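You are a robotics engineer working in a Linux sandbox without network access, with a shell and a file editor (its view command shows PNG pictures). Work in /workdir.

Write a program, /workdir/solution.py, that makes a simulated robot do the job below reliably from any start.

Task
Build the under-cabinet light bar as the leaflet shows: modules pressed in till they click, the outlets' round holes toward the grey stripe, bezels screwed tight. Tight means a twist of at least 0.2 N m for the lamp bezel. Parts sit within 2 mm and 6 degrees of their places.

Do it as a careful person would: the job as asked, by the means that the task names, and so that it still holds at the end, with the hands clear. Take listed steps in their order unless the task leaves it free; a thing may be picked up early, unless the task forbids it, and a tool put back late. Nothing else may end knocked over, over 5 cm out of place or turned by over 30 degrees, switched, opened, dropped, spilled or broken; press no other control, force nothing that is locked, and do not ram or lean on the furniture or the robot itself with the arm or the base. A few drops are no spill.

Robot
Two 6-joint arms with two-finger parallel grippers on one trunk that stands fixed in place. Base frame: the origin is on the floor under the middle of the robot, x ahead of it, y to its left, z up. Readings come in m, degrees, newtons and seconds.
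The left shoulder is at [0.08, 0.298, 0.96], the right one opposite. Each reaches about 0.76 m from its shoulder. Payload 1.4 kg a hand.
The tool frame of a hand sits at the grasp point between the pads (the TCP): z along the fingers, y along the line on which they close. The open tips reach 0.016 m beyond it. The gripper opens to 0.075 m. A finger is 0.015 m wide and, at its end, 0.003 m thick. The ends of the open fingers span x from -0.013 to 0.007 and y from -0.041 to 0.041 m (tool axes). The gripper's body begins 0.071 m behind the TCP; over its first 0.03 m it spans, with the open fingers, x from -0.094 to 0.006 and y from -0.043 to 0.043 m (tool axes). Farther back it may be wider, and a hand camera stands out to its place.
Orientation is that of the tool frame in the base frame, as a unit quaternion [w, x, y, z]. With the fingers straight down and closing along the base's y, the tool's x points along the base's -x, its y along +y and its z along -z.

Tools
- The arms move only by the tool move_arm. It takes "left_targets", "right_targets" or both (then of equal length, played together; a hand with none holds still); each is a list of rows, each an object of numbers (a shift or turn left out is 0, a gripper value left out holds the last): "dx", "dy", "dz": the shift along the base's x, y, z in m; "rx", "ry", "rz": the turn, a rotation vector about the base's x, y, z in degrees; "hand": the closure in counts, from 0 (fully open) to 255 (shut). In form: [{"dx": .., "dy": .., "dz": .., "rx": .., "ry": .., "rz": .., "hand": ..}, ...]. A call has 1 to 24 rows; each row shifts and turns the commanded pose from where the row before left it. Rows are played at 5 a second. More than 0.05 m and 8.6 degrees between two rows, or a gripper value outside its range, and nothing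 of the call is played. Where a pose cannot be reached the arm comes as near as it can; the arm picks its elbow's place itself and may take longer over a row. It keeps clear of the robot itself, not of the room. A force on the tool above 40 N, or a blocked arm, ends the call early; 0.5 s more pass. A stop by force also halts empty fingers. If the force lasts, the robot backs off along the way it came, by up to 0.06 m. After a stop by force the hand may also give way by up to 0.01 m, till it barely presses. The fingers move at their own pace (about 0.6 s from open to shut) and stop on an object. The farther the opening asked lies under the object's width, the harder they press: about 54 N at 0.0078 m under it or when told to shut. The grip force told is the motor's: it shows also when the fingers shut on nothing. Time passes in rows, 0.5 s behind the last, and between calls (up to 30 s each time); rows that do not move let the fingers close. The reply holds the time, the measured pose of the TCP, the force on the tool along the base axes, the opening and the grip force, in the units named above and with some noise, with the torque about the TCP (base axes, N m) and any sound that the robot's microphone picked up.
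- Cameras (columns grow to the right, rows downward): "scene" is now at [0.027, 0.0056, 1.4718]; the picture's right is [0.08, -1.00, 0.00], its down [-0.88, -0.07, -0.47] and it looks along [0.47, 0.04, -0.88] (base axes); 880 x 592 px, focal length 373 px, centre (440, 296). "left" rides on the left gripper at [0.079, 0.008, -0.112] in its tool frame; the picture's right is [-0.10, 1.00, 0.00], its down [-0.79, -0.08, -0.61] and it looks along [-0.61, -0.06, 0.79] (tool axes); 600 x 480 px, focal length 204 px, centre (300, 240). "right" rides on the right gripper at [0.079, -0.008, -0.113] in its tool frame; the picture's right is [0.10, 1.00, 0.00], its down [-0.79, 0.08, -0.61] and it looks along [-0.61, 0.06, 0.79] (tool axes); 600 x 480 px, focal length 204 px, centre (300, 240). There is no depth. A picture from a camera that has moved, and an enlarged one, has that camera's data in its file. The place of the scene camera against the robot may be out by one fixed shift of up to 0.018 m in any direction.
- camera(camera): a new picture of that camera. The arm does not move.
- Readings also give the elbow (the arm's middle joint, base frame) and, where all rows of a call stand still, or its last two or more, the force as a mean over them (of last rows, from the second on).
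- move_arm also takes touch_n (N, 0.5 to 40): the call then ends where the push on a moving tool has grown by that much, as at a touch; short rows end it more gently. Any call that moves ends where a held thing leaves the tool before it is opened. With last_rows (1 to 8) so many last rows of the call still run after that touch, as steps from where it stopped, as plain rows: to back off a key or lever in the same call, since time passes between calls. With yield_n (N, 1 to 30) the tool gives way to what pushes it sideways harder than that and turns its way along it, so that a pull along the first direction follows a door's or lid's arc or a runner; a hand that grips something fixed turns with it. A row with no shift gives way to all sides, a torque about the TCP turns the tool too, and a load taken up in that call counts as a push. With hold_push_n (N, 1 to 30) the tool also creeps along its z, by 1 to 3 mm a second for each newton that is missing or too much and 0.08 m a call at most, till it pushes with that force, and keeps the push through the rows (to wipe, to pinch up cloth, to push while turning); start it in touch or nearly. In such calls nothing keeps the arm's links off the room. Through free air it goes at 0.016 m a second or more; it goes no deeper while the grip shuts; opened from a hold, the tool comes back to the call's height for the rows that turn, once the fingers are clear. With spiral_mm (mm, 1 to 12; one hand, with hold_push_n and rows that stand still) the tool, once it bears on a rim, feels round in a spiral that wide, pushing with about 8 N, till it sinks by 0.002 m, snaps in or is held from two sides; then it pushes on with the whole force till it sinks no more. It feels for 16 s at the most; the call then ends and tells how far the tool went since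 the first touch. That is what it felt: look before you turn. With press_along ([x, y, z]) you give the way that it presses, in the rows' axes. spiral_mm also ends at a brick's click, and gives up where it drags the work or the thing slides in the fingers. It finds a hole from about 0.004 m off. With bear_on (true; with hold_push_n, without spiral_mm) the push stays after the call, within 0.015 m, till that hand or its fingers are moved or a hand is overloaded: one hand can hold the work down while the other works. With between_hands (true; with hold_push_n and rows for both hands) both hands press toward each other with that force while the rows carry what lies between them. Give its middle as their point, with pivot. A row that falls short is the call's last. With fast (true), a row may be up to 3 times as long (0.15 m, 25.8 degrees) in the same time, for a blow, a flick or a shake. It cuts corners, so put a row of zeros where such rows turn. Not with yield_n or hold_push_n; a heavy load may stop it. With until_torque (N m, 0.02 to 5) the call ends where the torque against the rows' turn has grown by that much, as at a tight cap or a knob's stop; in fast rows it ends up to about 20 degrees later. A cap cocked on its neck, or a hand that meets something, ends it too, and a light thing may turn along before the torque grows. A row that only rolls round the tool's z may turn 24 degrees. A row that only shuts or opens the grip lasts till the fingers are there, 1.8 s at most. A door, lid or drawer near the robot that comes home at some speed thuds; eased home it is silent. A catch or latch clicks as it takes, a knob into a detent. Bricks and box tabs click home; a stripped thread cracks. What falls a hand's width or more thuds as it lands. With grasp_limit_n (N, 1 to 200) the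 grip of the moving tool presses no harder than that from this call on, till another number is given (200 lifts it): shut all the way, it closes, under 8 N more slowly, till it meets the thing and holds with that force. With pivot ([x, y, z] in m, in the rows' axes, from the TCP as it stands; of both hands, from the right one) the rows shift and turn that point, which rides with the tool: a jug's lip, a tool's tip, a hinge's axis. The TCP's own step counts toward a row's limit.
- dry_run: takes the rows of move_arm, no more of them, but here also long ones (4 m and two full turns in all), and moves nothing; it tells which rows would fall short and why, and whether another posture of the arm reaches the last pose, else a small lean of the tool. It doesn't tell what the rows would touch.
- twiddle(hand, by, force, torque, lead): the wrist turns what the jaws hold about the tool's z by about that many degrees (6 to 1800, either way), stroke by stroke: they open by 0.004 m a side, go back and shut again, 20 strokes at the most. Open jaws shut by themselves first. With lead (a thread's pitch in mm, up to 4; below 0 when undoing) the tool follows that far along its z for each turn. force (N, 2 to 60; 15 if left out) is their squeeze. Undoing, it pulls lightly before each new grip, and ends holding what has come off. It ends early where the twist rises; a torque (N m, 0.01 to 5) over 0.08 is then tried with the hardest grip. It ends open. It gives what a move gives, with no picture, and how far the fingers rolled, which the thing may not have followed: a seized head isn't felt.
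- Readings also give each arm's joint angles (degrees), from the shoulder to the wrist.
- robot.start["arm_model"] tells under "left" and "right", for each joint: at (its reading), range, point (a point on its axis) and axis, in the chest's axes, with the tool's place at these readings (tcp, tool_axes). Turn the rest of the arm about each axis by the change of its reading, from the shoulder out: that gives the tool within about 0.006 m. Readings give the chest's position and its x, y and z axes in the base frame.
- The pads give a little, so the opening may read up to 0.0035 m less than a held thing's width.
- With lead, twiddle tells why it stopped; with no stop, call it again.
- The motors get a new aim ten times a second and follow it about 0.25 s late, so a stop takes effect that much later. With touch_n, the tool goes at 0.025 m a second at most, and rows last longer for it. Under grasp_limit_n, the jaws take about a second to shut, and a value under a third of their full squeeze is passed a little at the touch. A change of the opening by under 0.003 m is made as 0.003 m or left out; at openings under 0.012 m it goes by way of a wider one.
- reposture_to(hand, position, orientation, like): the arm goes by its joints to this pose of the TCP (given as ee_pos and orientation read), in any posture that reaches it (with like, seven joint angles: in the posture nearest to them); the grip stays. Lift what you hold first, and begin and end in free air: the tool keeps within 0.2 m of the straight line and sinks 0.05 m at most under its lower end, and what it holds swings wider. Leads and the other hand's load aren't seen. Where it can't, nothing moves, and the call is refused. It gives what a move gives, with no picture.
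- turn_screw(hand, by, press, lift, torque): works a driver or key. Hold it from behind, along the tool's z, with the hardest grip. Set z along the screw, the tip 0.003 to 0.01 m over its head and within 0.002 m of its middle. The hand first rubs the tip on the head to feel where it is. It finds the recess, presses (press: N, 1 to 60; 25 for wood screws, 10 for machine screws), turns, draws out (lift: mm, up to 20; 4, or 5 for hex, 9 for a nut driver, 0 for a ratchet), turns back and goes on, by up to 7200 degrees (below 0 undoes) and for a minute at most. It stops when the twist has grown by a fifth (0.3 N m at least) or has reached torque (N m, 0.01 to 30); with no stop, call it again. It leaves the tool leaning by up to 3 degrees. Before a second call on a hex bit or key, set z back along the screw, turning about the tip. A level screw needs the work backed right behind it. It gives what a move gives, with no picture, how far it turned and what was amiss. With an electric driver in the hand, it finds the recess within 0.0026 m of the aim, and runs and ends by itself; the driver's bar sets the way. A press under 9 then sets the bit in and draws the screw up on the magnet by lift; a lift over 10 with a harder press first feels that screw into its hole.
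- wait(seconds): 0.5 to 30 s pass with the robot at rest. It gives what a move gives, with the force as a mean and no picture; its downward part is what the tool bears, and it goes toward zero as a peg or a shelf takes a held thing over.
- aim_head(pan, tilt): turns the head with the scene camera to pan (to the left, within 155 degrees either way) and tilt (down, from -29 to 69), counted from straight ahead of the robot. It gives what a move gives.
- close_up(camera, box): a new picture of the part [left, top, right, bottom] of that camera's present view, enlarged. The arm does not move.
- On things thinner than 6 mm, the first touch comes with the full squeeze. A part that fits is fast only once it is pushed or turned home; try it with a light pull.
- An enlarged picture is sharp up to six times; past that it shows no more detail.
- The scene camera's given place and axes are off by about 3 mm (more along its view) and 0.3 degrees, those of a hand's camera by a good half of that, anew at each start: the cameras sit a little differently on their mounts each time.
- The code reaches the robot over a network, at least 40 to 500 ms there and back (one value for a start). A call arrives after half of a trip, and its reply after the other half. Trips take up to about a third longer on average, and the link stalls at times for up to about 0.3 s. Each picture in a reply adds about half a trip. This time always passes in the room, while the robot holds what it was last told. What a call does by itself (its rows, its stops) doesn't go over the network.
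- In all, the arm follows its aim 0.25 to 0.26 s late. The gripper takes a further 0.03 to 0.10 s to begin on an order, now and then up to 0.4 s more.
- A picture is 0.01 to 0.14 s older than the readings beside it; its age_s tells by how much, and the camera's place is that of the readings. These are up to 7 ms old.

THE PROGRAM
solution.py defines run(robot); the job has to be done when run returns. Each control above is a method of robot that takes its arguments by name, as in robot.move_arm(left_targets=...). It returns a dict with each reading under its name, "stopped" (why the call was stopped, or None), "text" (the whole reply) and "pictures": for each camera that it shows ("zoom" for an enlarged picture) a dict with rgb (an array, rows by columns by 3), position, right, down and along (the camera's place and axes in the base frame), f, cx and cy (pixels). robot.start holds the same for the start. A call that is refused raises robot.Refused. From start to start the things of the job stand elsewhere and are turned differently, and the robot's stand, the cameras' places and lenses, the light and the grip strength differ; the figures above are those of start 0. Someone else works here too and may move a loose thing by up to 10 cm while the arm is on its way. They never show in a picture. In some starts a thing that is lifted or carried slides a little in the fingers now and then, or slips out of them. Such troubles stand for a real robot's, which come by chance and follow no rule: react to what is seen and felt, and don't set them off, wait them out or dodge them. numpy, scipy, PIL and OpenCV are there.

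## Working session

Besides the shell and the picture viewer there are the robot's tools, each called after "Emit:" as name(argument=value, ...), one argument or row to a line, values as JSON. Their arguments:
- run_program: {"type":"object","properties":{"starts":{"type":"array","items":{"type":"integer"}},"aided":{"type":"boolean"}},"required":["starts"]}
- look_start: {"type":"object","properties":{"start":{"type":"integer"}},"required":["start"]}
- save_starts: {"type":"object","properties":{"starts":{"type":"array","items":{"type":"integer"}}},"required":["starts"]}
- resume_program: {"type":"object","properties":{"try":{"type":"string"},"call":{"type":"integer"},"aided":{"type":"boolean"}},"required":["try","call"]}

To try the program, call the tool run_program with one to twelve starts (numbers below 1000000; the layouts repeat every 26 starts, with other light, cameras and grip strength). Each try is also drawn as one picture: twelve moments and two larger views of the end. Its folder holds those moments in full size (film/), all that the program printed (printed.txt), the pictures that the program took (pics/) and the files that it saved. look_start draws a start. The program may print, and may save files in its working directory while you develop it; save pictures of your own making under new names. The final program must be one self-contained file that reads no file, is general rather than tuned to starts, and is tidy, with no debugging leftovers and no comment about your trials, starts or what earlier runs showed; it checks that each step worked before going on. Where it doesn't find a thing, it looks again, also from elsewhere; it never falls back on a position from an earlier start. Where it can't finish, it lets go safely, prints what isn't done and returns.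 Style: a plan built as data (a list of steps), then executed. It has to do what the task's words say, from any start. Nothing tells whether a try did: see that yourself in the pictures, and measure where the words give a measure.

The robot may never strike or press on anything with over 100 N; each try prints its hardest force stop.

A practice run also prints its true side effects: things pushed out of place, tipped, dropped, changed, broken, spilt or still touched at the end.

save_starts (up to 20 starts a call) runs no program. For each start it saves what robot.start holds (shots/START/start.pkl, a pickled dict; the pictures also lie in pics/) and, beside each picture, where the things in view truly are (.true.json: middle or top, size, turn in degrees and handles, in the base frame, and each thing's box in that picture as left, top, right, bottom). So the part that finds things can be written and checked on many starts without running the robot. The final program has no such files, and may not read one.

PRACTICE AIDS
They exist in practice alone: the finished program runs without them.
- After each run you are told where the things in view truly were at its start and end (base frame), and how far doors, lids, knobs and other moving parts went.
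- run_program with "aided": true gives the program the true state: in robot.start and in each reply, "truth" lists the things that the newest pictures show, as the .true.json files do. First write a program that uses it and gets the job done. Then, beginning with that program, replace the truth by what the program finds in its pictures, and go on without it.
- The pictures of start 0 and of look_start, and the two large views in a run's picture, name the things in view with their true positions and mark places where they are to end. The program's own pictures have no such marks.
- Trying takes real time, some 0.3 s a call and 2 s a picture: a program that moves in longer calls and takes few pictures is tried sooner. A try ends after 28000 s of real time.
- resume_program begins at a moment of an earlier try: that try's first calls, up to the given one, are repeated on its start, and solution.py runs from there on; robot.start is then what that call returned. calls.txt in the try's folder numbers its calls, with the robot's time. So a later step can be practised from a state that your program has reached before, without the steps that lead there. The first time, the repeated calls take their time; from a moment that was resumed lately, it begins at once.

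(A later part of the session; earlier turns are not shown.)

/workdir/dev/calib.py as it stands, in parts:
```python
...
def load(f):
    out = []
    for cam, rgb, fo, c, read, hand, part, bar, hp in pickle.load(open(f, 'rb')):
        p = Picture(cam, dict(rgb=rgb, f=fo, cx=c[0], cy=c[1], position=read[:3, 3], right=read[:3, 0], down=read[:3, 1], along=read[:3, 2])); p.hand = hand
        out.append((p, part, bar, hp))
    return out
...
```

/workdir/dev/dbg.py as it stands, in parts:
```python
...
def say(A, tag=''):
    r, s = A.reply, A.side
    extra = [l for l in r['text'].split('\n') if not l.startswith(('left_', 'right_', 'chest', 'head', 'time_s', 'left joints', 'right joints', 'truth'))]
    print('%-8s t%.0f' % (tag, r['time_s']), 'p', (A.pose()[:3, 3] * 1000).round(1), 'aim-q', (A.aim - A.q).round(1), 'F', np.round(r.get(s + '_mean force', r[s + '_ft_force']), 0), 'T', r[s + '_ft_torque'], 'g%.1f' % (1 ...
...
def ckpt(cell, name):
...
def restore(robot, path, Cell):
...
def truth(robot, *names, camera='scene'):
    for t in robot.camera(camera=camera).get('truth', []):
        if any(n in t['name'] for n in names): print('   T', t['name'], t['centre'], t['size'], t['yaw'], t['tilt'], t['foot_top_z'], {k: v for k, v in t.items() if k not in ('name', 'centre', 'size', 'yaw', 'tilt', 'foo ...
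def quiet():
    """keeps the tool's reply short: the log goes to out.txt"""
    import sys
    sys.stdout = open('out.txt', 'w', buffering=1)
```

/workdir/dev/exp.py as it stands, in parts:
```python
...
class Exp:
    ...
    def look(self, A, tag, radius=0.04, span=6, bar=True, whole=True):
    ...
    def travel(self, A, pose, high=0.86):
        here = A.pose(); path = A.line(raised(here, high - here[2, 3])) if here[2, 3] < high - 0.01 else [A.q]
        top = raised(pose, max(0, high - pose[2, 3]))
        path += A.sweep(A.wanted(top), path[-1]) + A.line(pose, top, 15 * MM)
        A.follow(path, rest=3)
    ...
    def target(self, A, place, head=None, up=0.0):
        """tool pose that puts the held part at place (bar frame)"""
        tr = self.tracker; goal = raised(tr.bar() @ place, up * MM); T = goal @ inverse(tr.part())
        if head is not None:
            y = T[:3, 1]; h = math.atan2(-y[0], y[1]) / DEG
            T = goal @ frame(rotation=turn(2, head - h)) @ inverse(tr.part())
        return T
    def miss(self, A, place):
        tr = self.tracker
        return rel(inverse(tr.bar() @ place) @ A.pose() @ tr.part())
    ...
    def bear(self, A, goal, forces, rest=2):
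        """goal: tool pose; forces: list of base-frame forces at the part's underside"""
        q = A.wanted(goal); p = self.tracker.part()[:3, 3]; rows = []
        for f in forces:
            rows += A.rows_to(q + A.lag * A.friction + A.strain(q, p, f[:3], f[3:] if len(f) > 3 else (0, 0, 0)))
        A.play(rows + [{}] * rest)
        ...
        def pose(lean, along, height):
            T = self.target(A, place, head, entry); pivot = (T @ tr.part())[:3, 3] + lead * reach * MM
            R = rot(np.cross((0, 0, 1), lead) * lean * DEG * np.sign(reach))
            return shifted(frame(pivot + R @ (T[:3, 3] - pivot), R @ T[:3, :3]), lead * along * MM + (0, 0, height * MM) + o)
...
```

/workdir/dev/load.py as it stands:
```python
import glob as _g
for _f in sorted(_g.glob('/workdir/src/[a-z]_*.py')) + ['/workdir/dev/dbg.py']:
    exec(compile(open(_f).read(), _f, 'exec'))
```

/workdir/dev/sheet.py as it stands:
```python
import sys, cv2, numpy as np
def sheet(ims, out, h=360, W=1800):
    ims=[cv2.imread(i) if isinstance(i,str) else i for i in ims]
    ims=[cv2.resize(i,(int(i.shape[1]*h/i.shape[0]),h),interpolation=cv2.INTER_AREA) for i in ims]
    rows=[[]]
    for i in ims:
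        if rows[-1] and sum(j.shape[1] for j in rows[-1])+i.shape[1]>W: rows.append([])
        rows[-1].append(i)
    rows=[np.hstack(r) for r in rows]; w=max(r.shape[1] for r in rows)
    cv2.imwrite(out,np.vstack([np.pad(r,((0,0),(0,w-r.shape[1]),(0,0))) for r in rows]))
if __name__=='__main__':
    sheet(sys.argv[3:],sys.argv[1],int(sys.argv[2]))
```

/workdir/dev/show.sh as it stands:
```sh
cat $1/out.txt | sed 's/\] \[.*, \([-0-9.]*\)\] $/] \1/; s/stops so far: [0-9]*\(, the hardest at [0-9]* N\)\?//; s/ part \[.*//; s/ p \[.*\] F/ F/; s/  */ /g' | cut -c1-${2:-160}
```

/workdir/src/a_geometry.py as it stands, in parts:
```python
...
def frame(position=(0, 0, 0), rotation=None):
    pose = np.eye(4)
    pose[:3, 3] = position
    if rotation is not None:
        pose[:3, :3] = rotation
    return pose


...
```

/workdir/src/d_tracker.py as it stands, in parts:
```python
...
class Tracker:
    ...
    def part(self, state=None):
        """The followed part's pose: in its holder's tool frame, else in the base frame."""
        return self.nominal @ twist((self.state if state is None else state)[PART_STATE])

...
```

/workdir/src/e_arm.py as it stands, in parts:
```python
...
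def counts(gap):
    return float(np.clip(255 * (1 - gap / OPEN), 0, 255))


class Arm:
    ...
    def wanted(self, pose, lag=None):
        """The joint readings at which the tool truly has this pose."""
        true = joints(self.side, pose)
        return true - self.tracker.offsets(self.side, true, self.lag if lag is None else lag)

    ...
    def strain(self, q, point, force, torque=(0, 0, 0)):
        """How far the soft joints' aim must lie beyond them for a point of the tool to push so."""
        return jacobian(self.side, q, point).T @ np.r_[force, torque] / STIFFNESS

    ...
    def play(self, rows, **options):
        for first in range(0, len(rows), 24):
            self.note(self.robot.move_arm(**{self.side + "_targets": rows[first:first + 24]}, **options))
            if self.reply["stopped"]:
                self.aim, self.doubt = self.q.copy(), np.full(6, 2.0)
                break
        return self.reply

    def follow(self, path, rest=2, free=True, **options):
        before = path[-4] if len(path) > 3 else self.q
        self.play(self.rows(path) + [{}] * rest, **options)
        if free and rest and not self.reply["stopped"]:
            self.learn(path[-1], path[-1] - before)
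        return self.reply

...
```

```bash
cd /workdir && sh dev/show.sh runs/022_start0
```

```text
push8 t252 F [-3. 1. 11.] T [-0.02, -0.08, 0.02] g37.4 
 [ -0.5 0.4 2. 0.4 0.1 -10.3]
push12 t253 F [-3. 1. 15.] T [-0.03, -0.02, 0.0] g37.4 
 [ -1.3 0.2 1.4 0.5 0.3 -10.2]
push16 t255 F [-2. 1. 19.] T [-0.02, -0.04, 0.0] g37.4 
 [ -1.7 0.7 0.3 0.5 0.5 -10.3]
push20 t256 F [-1. 0. 21.] T [-0.11, -0.06, 0.04] g37.4 heard: snap 
 [ -4.5 3. -4.7 0.8 1.2 -10.2]
 look lamp_home {'bar': 0.93, 'part': 0.79}
[ 0. -0.2 0.3 0.2 0.1 -10.2]
open t261 F [-0. 0. 1.] T [0.03, 0.02, -0.01] g47.3 
 look lamp_set {'bar': 0.96, 'part': 0.68}
set [ 0.3 -0.2 0.1 -0.1 -0. -10.2]
CKPT lamp_set call 194
 look reflector_hover {'bar': 0.86, 'part': 0.82}
 err [-0.7 -0.4 -0. ]
down t273 F [-0. 0. 2.] T [-0.07, 0.09, 0.0] g55.2 
 look reflector_down {'part': 0.8}
 err [ 1.5 -3.2 1.8]
 err [ 0.2 -2.7 -0.8]
shut t276 F [ 1. -0. 2.] T [0.04, 0.06, 0.04] g37.8 
lifted t278 F [-1. -1. -3.] T [-0.03, -0.05, 0.03] g37.8 
 look reflector_held {'part': 0.85}
CKPT reflector_held call 205
 look lean {'bar': 0.92, 'part': 0.85}
 bar [524.3 120. -0.7]
 above [-1.6 -0.5 11.4 -1.8 -6.9 -7. ] 3.1
 dipped [-2.6 0.8 2.3 -2.1 -6.6 -7.1] 7.0
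 slid [-2.2 0.6 2.4 -2.1 -6.6 -7.1] 6.1
 slid [-2.1 0.5 2.4 -2.1 -6.6 -7.1] 7.5
 slid [-1.8 0.5 2.6 -2.1 -6.7 -7. ] 5.8
 straight [ 0.2 -0.4 0.9 -0.4 -1. -7. ] 5.6
 sunk [-0.7 -0.1 0.1 -0.1 -0.4 -7.1] 6.9
 look reflector_in {'bar': 0.93, 'part': 0.79}
in [ 0.1 0.3 1. -0.2 -0.5 -7. ]
CKPT reflector_in call 218
push8 t297 F [-6. 2. 9.] T [-0.08, -0.22, -0.02] g37.8 
 [-0.6 0. -0.2 -0.1 -0.3 -7.1]
push12 t299 F [-6. 2. 13.] T [-0.12, -0.19, -0.05] g37.8 
 [-1.4 -0.2 -0.8 -0.1 0.1 -7.1]
push16 t300 F [-5. 2. 17.] T [-0.08, -0.16, 0.04] g37.8 
 [-2.1 1.3 -1.8 -0. 0.4 -7.1]
push20 t302 F [-5. 2. 21.] T [-0.13, -0.26, -0.02] g37.8 
 [-3.4 1.9 -3. 0.2 0.8 -7.1]
push23 t303 F [-4. 1. 24.] T [-0.14, -0.21, 0.03] g37.8 
 [-5.3 2.6 -4.5 0.4 1.2 -7.1]
 look reflector_home {'bar': 0.94, 'part': 0.78}
[-0.1 0.3 0.9 -0.1 0.1 -7.2]
open t308 F [-0. -0. 1.] T [-0.05, 0.03, -0.02] g47.7 
 look reflector_set {'bar': 0.94, 'part': 0.85}
set [ 0. 0.3 1.2 -0.1 0. -7.2]
CKPT reflector_set call 231
 look lens_hover {'bar': 0.85, 'part': 0.9}
 err [-1.1 -0.4 -0.1]
down t320 F [-0. -1. 3.] T [0.1, 0.01, 0.01] g54.6 
 look lens_down {'part': 0.8}
 err [2.2 1.5 0.8]
shut t322 F [-1. -0. 4.] T [0.15, 0.04, 0.02] g37.8 
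lifted t324 F [-1. 0. -3.] T [0.01, -0.08, 0.0] g37.8 
 look lens_held {'part': 0.91}
CKPT lens_held call 241
 look lean {'bar': 0.97, 'part': 0.84}
 bar [523.1 118.2 -0.9]
 above [ -0. 2.3 10.9 1.1 5.6 -11.6] 1.7
 dipped [ -2.7 1.1 3.1 1.4 5.9 -12.1] 5.8
 slid [ -2.1 0.7 2.9 1.4 5.8 -12.1] 6.5
 slid [ -1.4 0.3 2.9 1.3 5.8 -12. ] 5.7
 slid [ 3.5 -0.5 1.4 1.5 4.8 -11.9] 5.0
 straight [ 3. -0.4 0.1 0.1 -0. -11.9] 8.7
 sunk [ 2. 0.1 -0.6 0. -0.2 -12.1] 7.8
 look lens_in {'bar': 0.94, 'part': 0.86}
in [ 1.5 -1.5 0.2 0. -0.4 -12.3]
CKPT lens_in call 254
push8 t342 F [-4. 1. 9.] T [-0.08, -0.01, -0.02] g37.8 
 [ 1.3 0.2 -0.9 0.4 -0.3 -12.2]
push12 t343 F [-3. 1. 13.] T [-0.12, -0.01, 0.0] g37.8 
 [ 1.2 0.7 -1.8 0.4 -0.2 -12.2]
push16 t344 F [-3. 1. 17.] T [-0.2, 0.01, 0.01] g37.8 
 [ -0.1 1.2 -2.7 0.4 0. -12.2]
push20 t346 F [-4. 2. 21.] T [-0.26, -0.13, -0.01] g37.8 
 [ -1.1 1.9 -3.6 0.5 0.4 -12.3]
push23 t348 F [-3. 1. 24.] T [-0.29, -0.21, 0.02] g37.8 
 [ -2.7 2.3 -5.1 0.5 0.8 -12.2]
 look lens_home {'bar': 0.94, 'part': 0.79}
[ 1.7 -1.3 0.1 -0. -0.3 -12.2]
open t352 F [-0. 0. 0.] T [-0.02, -0.01, 0.02] g47.7 
 look lens_set {'bar': 0.89, 'part': 0.81}
set [ 1.5 -0.8 -0.1 0. -0. -12.3]
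CKPT lens_set call 267
 look bezel_hover {'bar': 0.88, 'part': 0.87}
 err [-1.5 1.3 -0.6]
down t365 F [0. 0. 3.] T [0.04, 0.02, -0.03] g71.6 
 look bezel_down {'part': 0.88}
 err [-0.4 0.9 0.6]
shut t367 F [-1. 0. 5.] T [0.0, 0.08, -0.05] g55.6 
lifted t369 F [-0. 1. -4.] T [0.02, -0.09, -0.08] g55.6 
 look bezel_held {'part': 0.87}
CKPT bezel_held call 277
[ 3.2 13.5 8.1 7. 6.8 6.1]
```

```bash
cd /workdir
sed -i 's/19.45/19.3/g' src/b_shapes.py && cat > solution.py <<'E'
exec(open('/workdir/dev/load.py').read()); exec(open('/workdir/dev/exp.py').read())
def run(robot):
    quiet()
    c = restore(robot, '/workdir/runs/022_start0/ck_bezel_held.pkl', Exp); A = c.arms['left']; tr = c.tracker; place = frame(); h0 = -20
    c.travel(A, c.target(A, place, h0 + 30, 45), high=0.88); c.look(A, 'over', span=2, radius=0.05); print(c.miss(A, place))
    A.go(c.target(A, place, h0 + 30, 12), step=4 * MM); c.look(A, 'near', span=2, radius=0.05); print(c.miss(A, place))
    A.go(c.target(A, place, h0 + 30, 3), step=2 * MM, free=False); print(c.miss(A, place)); A.lag[1] = 1
    c.bear(A, c.target(A, place, h0 + 30, 3), [(0, 0, -2), (0, 0, -4)]); say(A, 'bear'); print(c.miss(A, place))
    c.look(A, 'on', span=2, radius=0.05); print(c.miss(A, place)); ckpt(c, 'bezel_on'); truth(robot, 'bezel', camera='left')
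    p = tr.part()[:3, 3]
    for stroke in range(14):
        z = c.miss(A, place)[2]; y0 = c.miss(A, place)[5]
        for a, b in ((30, 0), (0, -30)):
            path = [A.wanted(c.target(A, place, h0 + h, z - 1)) for h in np.linspace(a, b, 6)[1:]]
            rows = A.rows(path, [A.strain(q, p, (0, 0, -3)) + (0, (1 - 0) * 0.0, 0, 0, 0, 0) for q in path])
            A.play(rows + [{}] * 2); say(A, 'turn%d' % stroke); print('      ', c.miss(A, place))
            if abs(A.reply['left_ft_torque'][2]) > 0.45: break
        c.look(A, 'turned', span=0, radius=0.05, whole=False); print('   seen', c.miss(A, place))
        if abs(A.reply['left_ft_torque'][2]) > 0.45: break
        c.bear(A, A.pose(), [(0, 0, 0)], rest=0); A.play([{'hand': counts(68 * MM)}]); z = c.miss(A, place)[2]
        A.follow([A.wanted(c.target(A, place, h0 + h, z)) for h in np.linspace(-30, 30, 9)[1:]]); print('   back', c.miss(A, place))
        A.play([{'hand': 255}, {}], grasp_limit_n=30); 
    ckpt(c, 'bezel_turned'); truth(robot, 'bezel', 'housing', camera='left')
E
```

```text
(no output)
```

Emit:
resume_program(
  try="022_start0",
  call=277,
)

```text
start 0: the program ran to its end; ended at 564 s after 110 calls; force stops 0; side effects: lb bar is still touched; picture: runs/023_start0/film.png
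truly, at the start (base frame, m): reflector middle [0.64, 0.439, 0.746], turned 83.0 degrees; frosted lens middle [0.233, -0.004, 0.746], turned -53.0 degrees; reflector middle [0.545, 0.397, 0.746], turned 177.0 degrees; frosted lens middle [0.401, 0.008, 0.746], turned 61.0 degrees; reflector middle [0.423, -0.074, 0.746], turned 30.0 degrees; frosted lens middle [0.473, -0.243, 0.746], turned -138.0 degrees; end cover middle [0.666, -0.216, 0.755], turned 18.0 degrees; end cover middle [0.319, 0.384, 0.755], turned -103.0 degrees; lamp module middle [0.428, 0.439, 0.75], turned 69.0 degrees; lamp bezel middle [0.645, 0.313, 0.759], turned -62.0 degrees; lamp module middle [0.445, 0.112, 0.75], turned 93.0 degrees; lamp bezel middle [0.359, 0.244, 0.759], turned 144.0 degrees; lamp module middle [0.641, 0.231, 0.75], turned 41.0 degrees; lamp bezel middle [0.645, 0.058, 0.759], turned -21.0 degrees; outlet module middle [0.569, -0.187, 0.756], turned -15.0 degrees; outlet module middle [0.433, -0.147, 0.756], turned -127.0 degrees
truly, at the end (base frame, m): reflector middle [0.64, 0.439, 0.746], turned 83.0 degrees; frosted lens middle [0.233, -0.004, 0.746], turned -53.0 degrees; reflector middle [0.463, 0.122, 0.794], turned 134.0 degrees; frosted lens middle [0.462, 0.122, 0.801], turned 9.0 degrees; reflector middle [0.377, -0.068, 0.746], turned 38.0 degrees; frosted lens middle [0.473, -0.243, 0.746], turned -138.0 degrees; end cover middle [0.666, -0.216, 0.755], turned 18.0 degrees; lamp bezel middle [0.645, 0.313, 0.759], turned -62.0 degrees; lamp module middle [0.464, 0.121, 0.783], turned 75.0 degrees; lamp bezel middle [0.359, 0.244, 0.759], turned 144.0 degrees; lamp module middle [0.641, 0.231, 0.75], turned 41.0 degrees; lamp bezel middle [0.645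, 0.058, 0.759], turned -21.0 degrees; outlet module middle [0.569, -0.187, 0.756], turned -15.0 degrees; outlet module middle [0.433, -0.147, 0.756], turned -127.0 degrees; charger module middle [0.455, 0.06, 0.769], turned 80.0 degrees; switch module middle [0.65, -0.032, 0.756], turned -97.0 degrees
```

```bash
cd /workdir && sh dev/show.sh runs/023_start0 | grep -v "look turned" | head -90;  python dev/sheet.py /tmp/a.png 330 runs/023_start0/fits/00[2345]*.jpg  runs/023_start0/fits/01[05]*.jpg
```

```text
 look over {'bar': 0.93, 'part': 0.12}
[-10.2 0.3 -9. -0.4 2.3 18.1]
 look near {'bar': 0.86, 'part': 0.17}
[ -9.6 0.6 -22.5 0.2 1.4 18.3]
[ -8. 1.4 -22.6 0.2 0.8 17.7]
bear t378 F [-10. 4. 14.] T [-0.46, -0.1, -0.07] g71.4 
[ -8. 1.7 -22.8 0.6 1.4 17.7]
 look on {'bar': 0.83, 'part': 0.17}
[ -8.2 1.5 -22.7 0.7 1.3 17.6]
CKPT bezel_on call 287
turn0 t381 F [-4. -1. 21.] T [0.29, 0.05, 0.31] g71.6 
 [ -3.3 -3.3 -24.6 0. -0.7 -10.8]
turn0 t383 F [-10. 3. 22.] T [0.04, 0.18, 0.22] g71.6 
 [ 6.8 -3.7 -24.3 -0.7 -2.2 -40. ]
 seen [ 7.5 -3.2 -22.1 -0.8 -2.4 -39.9]
 back [ 17.2 -1.1 -21.4 -0.1 -4. 16.9]
turn1 t392 F [ 1. -1. 14.] T [0.04, -0.02, 0.28] g34.7 
 [ 26.1 -8.3 -22.5 -1.2 -5.9 -9.6]
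turn1 t394 F [-9. 1. 17.] T [-0.13, -0.09, 0.39] g34.7 
 [ 19.4 -18.3 -22.4 -2.1 -5.1 -39.7]
 seen [ 19.4 -19.2 -21.7 -2.4 -5.1 -39.7]
 back [ 45.9 -9.5 -18.3 -3.8 -8.7 18.6]
turn2 t405 F [ 7. -1. 7.] T [0.07, 0.22, 0.13] g0.0 
 [ 47.8 -6. -23.2 -0.8 -9.9 -9.4]
turn2 t407 F [-2. -0. 9.] T [0.11, 0.19, 0.11] g0.0 
 [ 49.6 -16.5 -23.5 1.7 -10.8 -41.1]
 seen [ 51. -16.7 -22.1 1.8 -11.1 -41.1]
 back [ 37.6 4.6 -41.9 -2.2 -6.6 19.2]
turn3 t419 F [ 3. -1. 11.] T [0.04, -0.01, 0.11] g0.0 
 [ 27.9 -3.2 -51.9 0.3 -6. -10.2]
turn3 t421 F [-5. 2. 12.] T [0.16, 0.15, 0.15] g0.0 
 [ 27.8 -6.1 -51.5 1.8 -5.2 -40.6]
 seen [ 27.8 -6.1 -51.5 1.8 -5.2 -40.6]
 back [ 30.4 5.8 -50.8 -0.8 -5.7 18.5]
turn4 t433 F [ 2. 1. 13.] T [0.15, 0.02, 0.15] g0.0 
 [ 26.1 4.9 -53.2 1.9 -5.3 -9.5]
turn4 t435 F [-6. 3. 13.] T [0.1, -0.1, 0.1] g0.0 
 [ 25.2 1.8 -52.7 3.3 -4.1 -40.1]
 seen [ 25.2 1.8 -52.7 3.3 -4.1 -40.1]
 back [ 28.2 3.3 -50.6 -1.7 -5.1 18.5]
turn5 t446 F [ 1. 1. 13.] T [0.17, -0.02, 0.11] g0.0 
 [ 21.3 5.5 -53.6 2.1 -4.1 -9.5]
turn5 t448 F [-6. 4. 13.] T [0.13, -0.11, 0.1] g0.0 
 [ 20.7 2.4 -53.2 3.5 -2.9 -40. ]
 seen [ 20.7 2.4 -53.2 3.5 -2.9 -40. ]
 back [ 26. -0.9 -50.5 -1.8 -5. 18.4]
turn6 t460 F [ 2. 1. 13.] T [0.12, 0.04, 0.17] g0.0 
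 [ 18.5 2.6 -54.2 1.4 -3.5 -9.9]
turn6 t462 F [-6. 3. 11.] T [0.11, -0.07, 0.11] g0.0 
 [ 17.5 -0.2 -53.2 3. -2.4 -40.4]
 seen [ 17.5 -0.2 -53.2 3. -2.4 -40.4]
 back [ 24.4 -4.6 -50.1 -2.6 -4.7 18.2]
turn7 t474 F [ 1. 1. 12.] T [0.14, -0.03, 0.11] g0.2 
 [ 16.1 1.2 -54.6 1.5 -3.2 -9.9]
turn7 t476 F [-6. 3. 11.] T [0.04, -0.06, 0.1] g0.2 
 [ 15.8 -2.5 -53.4 2.4 -2.1 -40.7]
 seen [ 15.8 -2.5 -53.4 2.4 -2.1 -40.7]
 back [ 22.5 -13.5 -49.6 -3.8 -4.4 17.9]
turn8 t487 F [ 1. 0. 12.] T [0.12, 0.02, 0.11] g0.0 
 [ 12.4 -1.1 -54.6 1.1 -2.7 -10.2]
turn8 t489 F [-6. 3. 10.] T [0.05, -0.1, 0.08] g0.0 
 [ 11.6 -3.7 -53.5 2.3 -1.6 -41. ]
 seen [ 11.6 -3.7 -53.5 2.3 -1.6 -41. ]
 back [ 21.6 -12.3 -49.7 -3.5 -4.2 18.2]
turn9 t500 F [ 3. -0. 11.] T [0.12, 0.0, 0.11] g0.0 
 [ 11.8 -2.1 -54.7 0.8 -2.4 -10.3]
turn9 t502 F [-6. 2. 9.] T [0.08, -0.1, 0.06] g0.0 
 [ 11.7 -4.5 -53.5 1.9 -2.1 -41.2]
 seen [ 11.7 -4.5 -53.5 1.9 -2.1 -41.2]
 back [ 21.1 -5.5 -49.6 -2.6 -4.1 18.3]
turn10 t513 F [ 3. -0. 11.] T [0.1, 0.02, 0.11] g0.0 
 [ 9.3 -1.2 -54.8 1.4 -2.1 -10.5]
turn10 t515 F [-6. 2. 8.] T [0.08, -0.08, 0.08] g0.0 
 [ 8.7 -3.2 -53.7 2.3 -1.6 -41.1]
 seen [ 8.7 -3.2 -53.7 2.3 -1.6 -41.1]
 back [ 18.6 -8.6 -49. -2.9 -3.4 18. ]
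turn11 t526 F [ 3. -1. 10.] T [0.2, 0.21, 0.14] g0.0 
 [ 4.8 -11. -54.8 -0.3 -1.4 -10.9]
turn11 t528 F [-6. 1. 7.] T [0.04, 0.0, 0.1] g0.0 
 [ 5.2 -13.5 -53.7 0.9 -1.9 -42. ]
 seen [ 5.2 -13.5 -53.7 0.9 -1.9 -42. ]
 back [ 15.2 -11. -48.2 -3. -2.8 17.9]
turn12 t540 F [ 4. -2. 10.] T [0.18, 0.27, 0.16] g0.0 
 [ 2.9 -11.5 -55. -0.5 -1.3 -11. ]
turn12 t542 F [-6. 1. 7.] T [0.02, -0.04, 0.08] g0.0 
 [ 3.1 -13.9 -53.6 0.4 -1.5 -41.9]
 seen [ 3.1 -13.9 -53.6 0.4 -1.5 -41.9]
 back [ 13. -8.1 -48. -2.4 -2.2 18.2]
turn13 t553 F [ 4. -2. 9.] T [0.17, 0.21, 0.18] g0.4 
 [ 0.7 -9.8 -54.8 -0. -1. -11.4]
```

View /tmp/a.png

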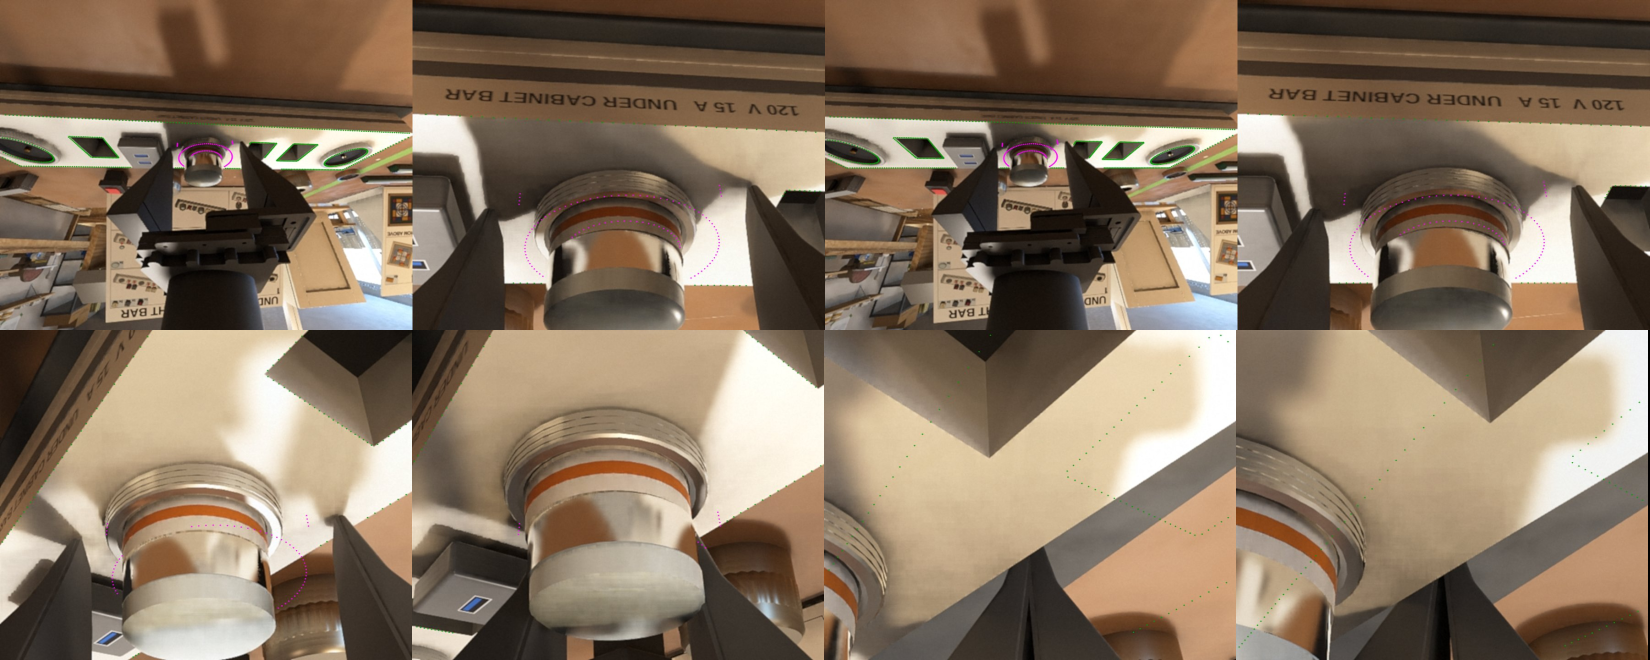

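```bash
cd /workdir; wc -l src/*.py dev/*.py; tail -5 runs/022_start0/calls.txt; cat solution.py
```

```text
  146 src/a_geometry.py
  210 src/b_shapes.py
   98 src/c_vision.py
  184 src/d_tracker.py
  150 src/e_arm.py
   67 dev/calib.py
   67 dev/dbg.py
  134 dev/exp.py
   98 dev/fit0.py
  113 dev/lib.py
    3 dev/load.py
   12 dev/sheet.py
 1282 total
276 364.8 s move_arm
277 364.9 s close_up
278 367.1 s move_arm
279 369.0 s move_arm
280 369.1 s close_up
exec(open('/workdir/dev/load.py').read()); exec(open('/workdir/dev/exp.py').read())
def run(robot):
    quiet()
    c = restore(robot, '/workdir/runs/022_start0/ck_bezel_held.pkl', Exp); A = c.arms['left']; tr = c.tracker; place = frame(); h0 = -20
    c.travel(A, c.target(A, place, h0 + 30, 45), high=0.88); c.look(A, 'over', span=2, radius=0.05); print(c.miss(A, place))
    A.go(c.target(A, place, h0 + 30, 12), step=4 * MM); c.look(A, 'near', span=2, radius=0.05); print(c.miss(A, place))
    A.go(c.target(A, place, h0 + 30, 3), step=2 * MM, free=False); print(c.miss(A, place)); A.lag[1] = 1
    c.bear(A, c.target(A, place, h0 + 30, 3), [(0, 0, -2), (0, 0, -4)]); say(A, 'bear'); print(c.miss(A, place))
    c.look(A, 'on', span=2, radius=0.05); print(c.miss(A, place)); ckpt(c, 'bezel_on'); truth(robot, 'bezel', camera='left')
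    p = tr.part()[:3, 3]
    for stroke in range(14):
        z = c.miss(A, place)[2]; y0 = c.miss(A, place)[5]
        for a, b in ((30, 0), (0, -30)):
            path = [A.wanted(c.target(A, place, h0 + h, z - 1)) for h in np.linspace(a, b, 6)[1:]]
            rows = A.rows(path, [A.strain(q, p, (0, 0, -3)) + (0, (1 - 0) * 0.0, 0, 0, 0, 0) for q in path])
            A.play(rows + [{}] * 2); say(A, 'turn%d' % stroke); print('      ', c.miss(A, place))
            if abs(A.reply['left_ft_torque'][2]) > 0.45: break
        c.look(A, 'turned', span=0, radius=0.05, whole=False); print('   seen', c.miss(A, place))
        if abs(A.reply['left_ft_torque'][2]) > 0.45: break
        c.bear(A, A.pose(), [(0, 0, 0)], rest=0); A.play([{'hand': counts(68 * MM)}]); z = c.miss(A, place)[2]
        A.follow([A.wanted(c.target(A, place, h0 + h, z)) for h in np.linspace(-30, 30, 9)[1:]]); print('   back', c.miss(A, place))
        A.play([{'hand': 255}, {}], grasp_limit_n=30); 
    ckpt(c, 'bezel_turned'); truth(robot, 'bezel', 'housing', camera='left')
```

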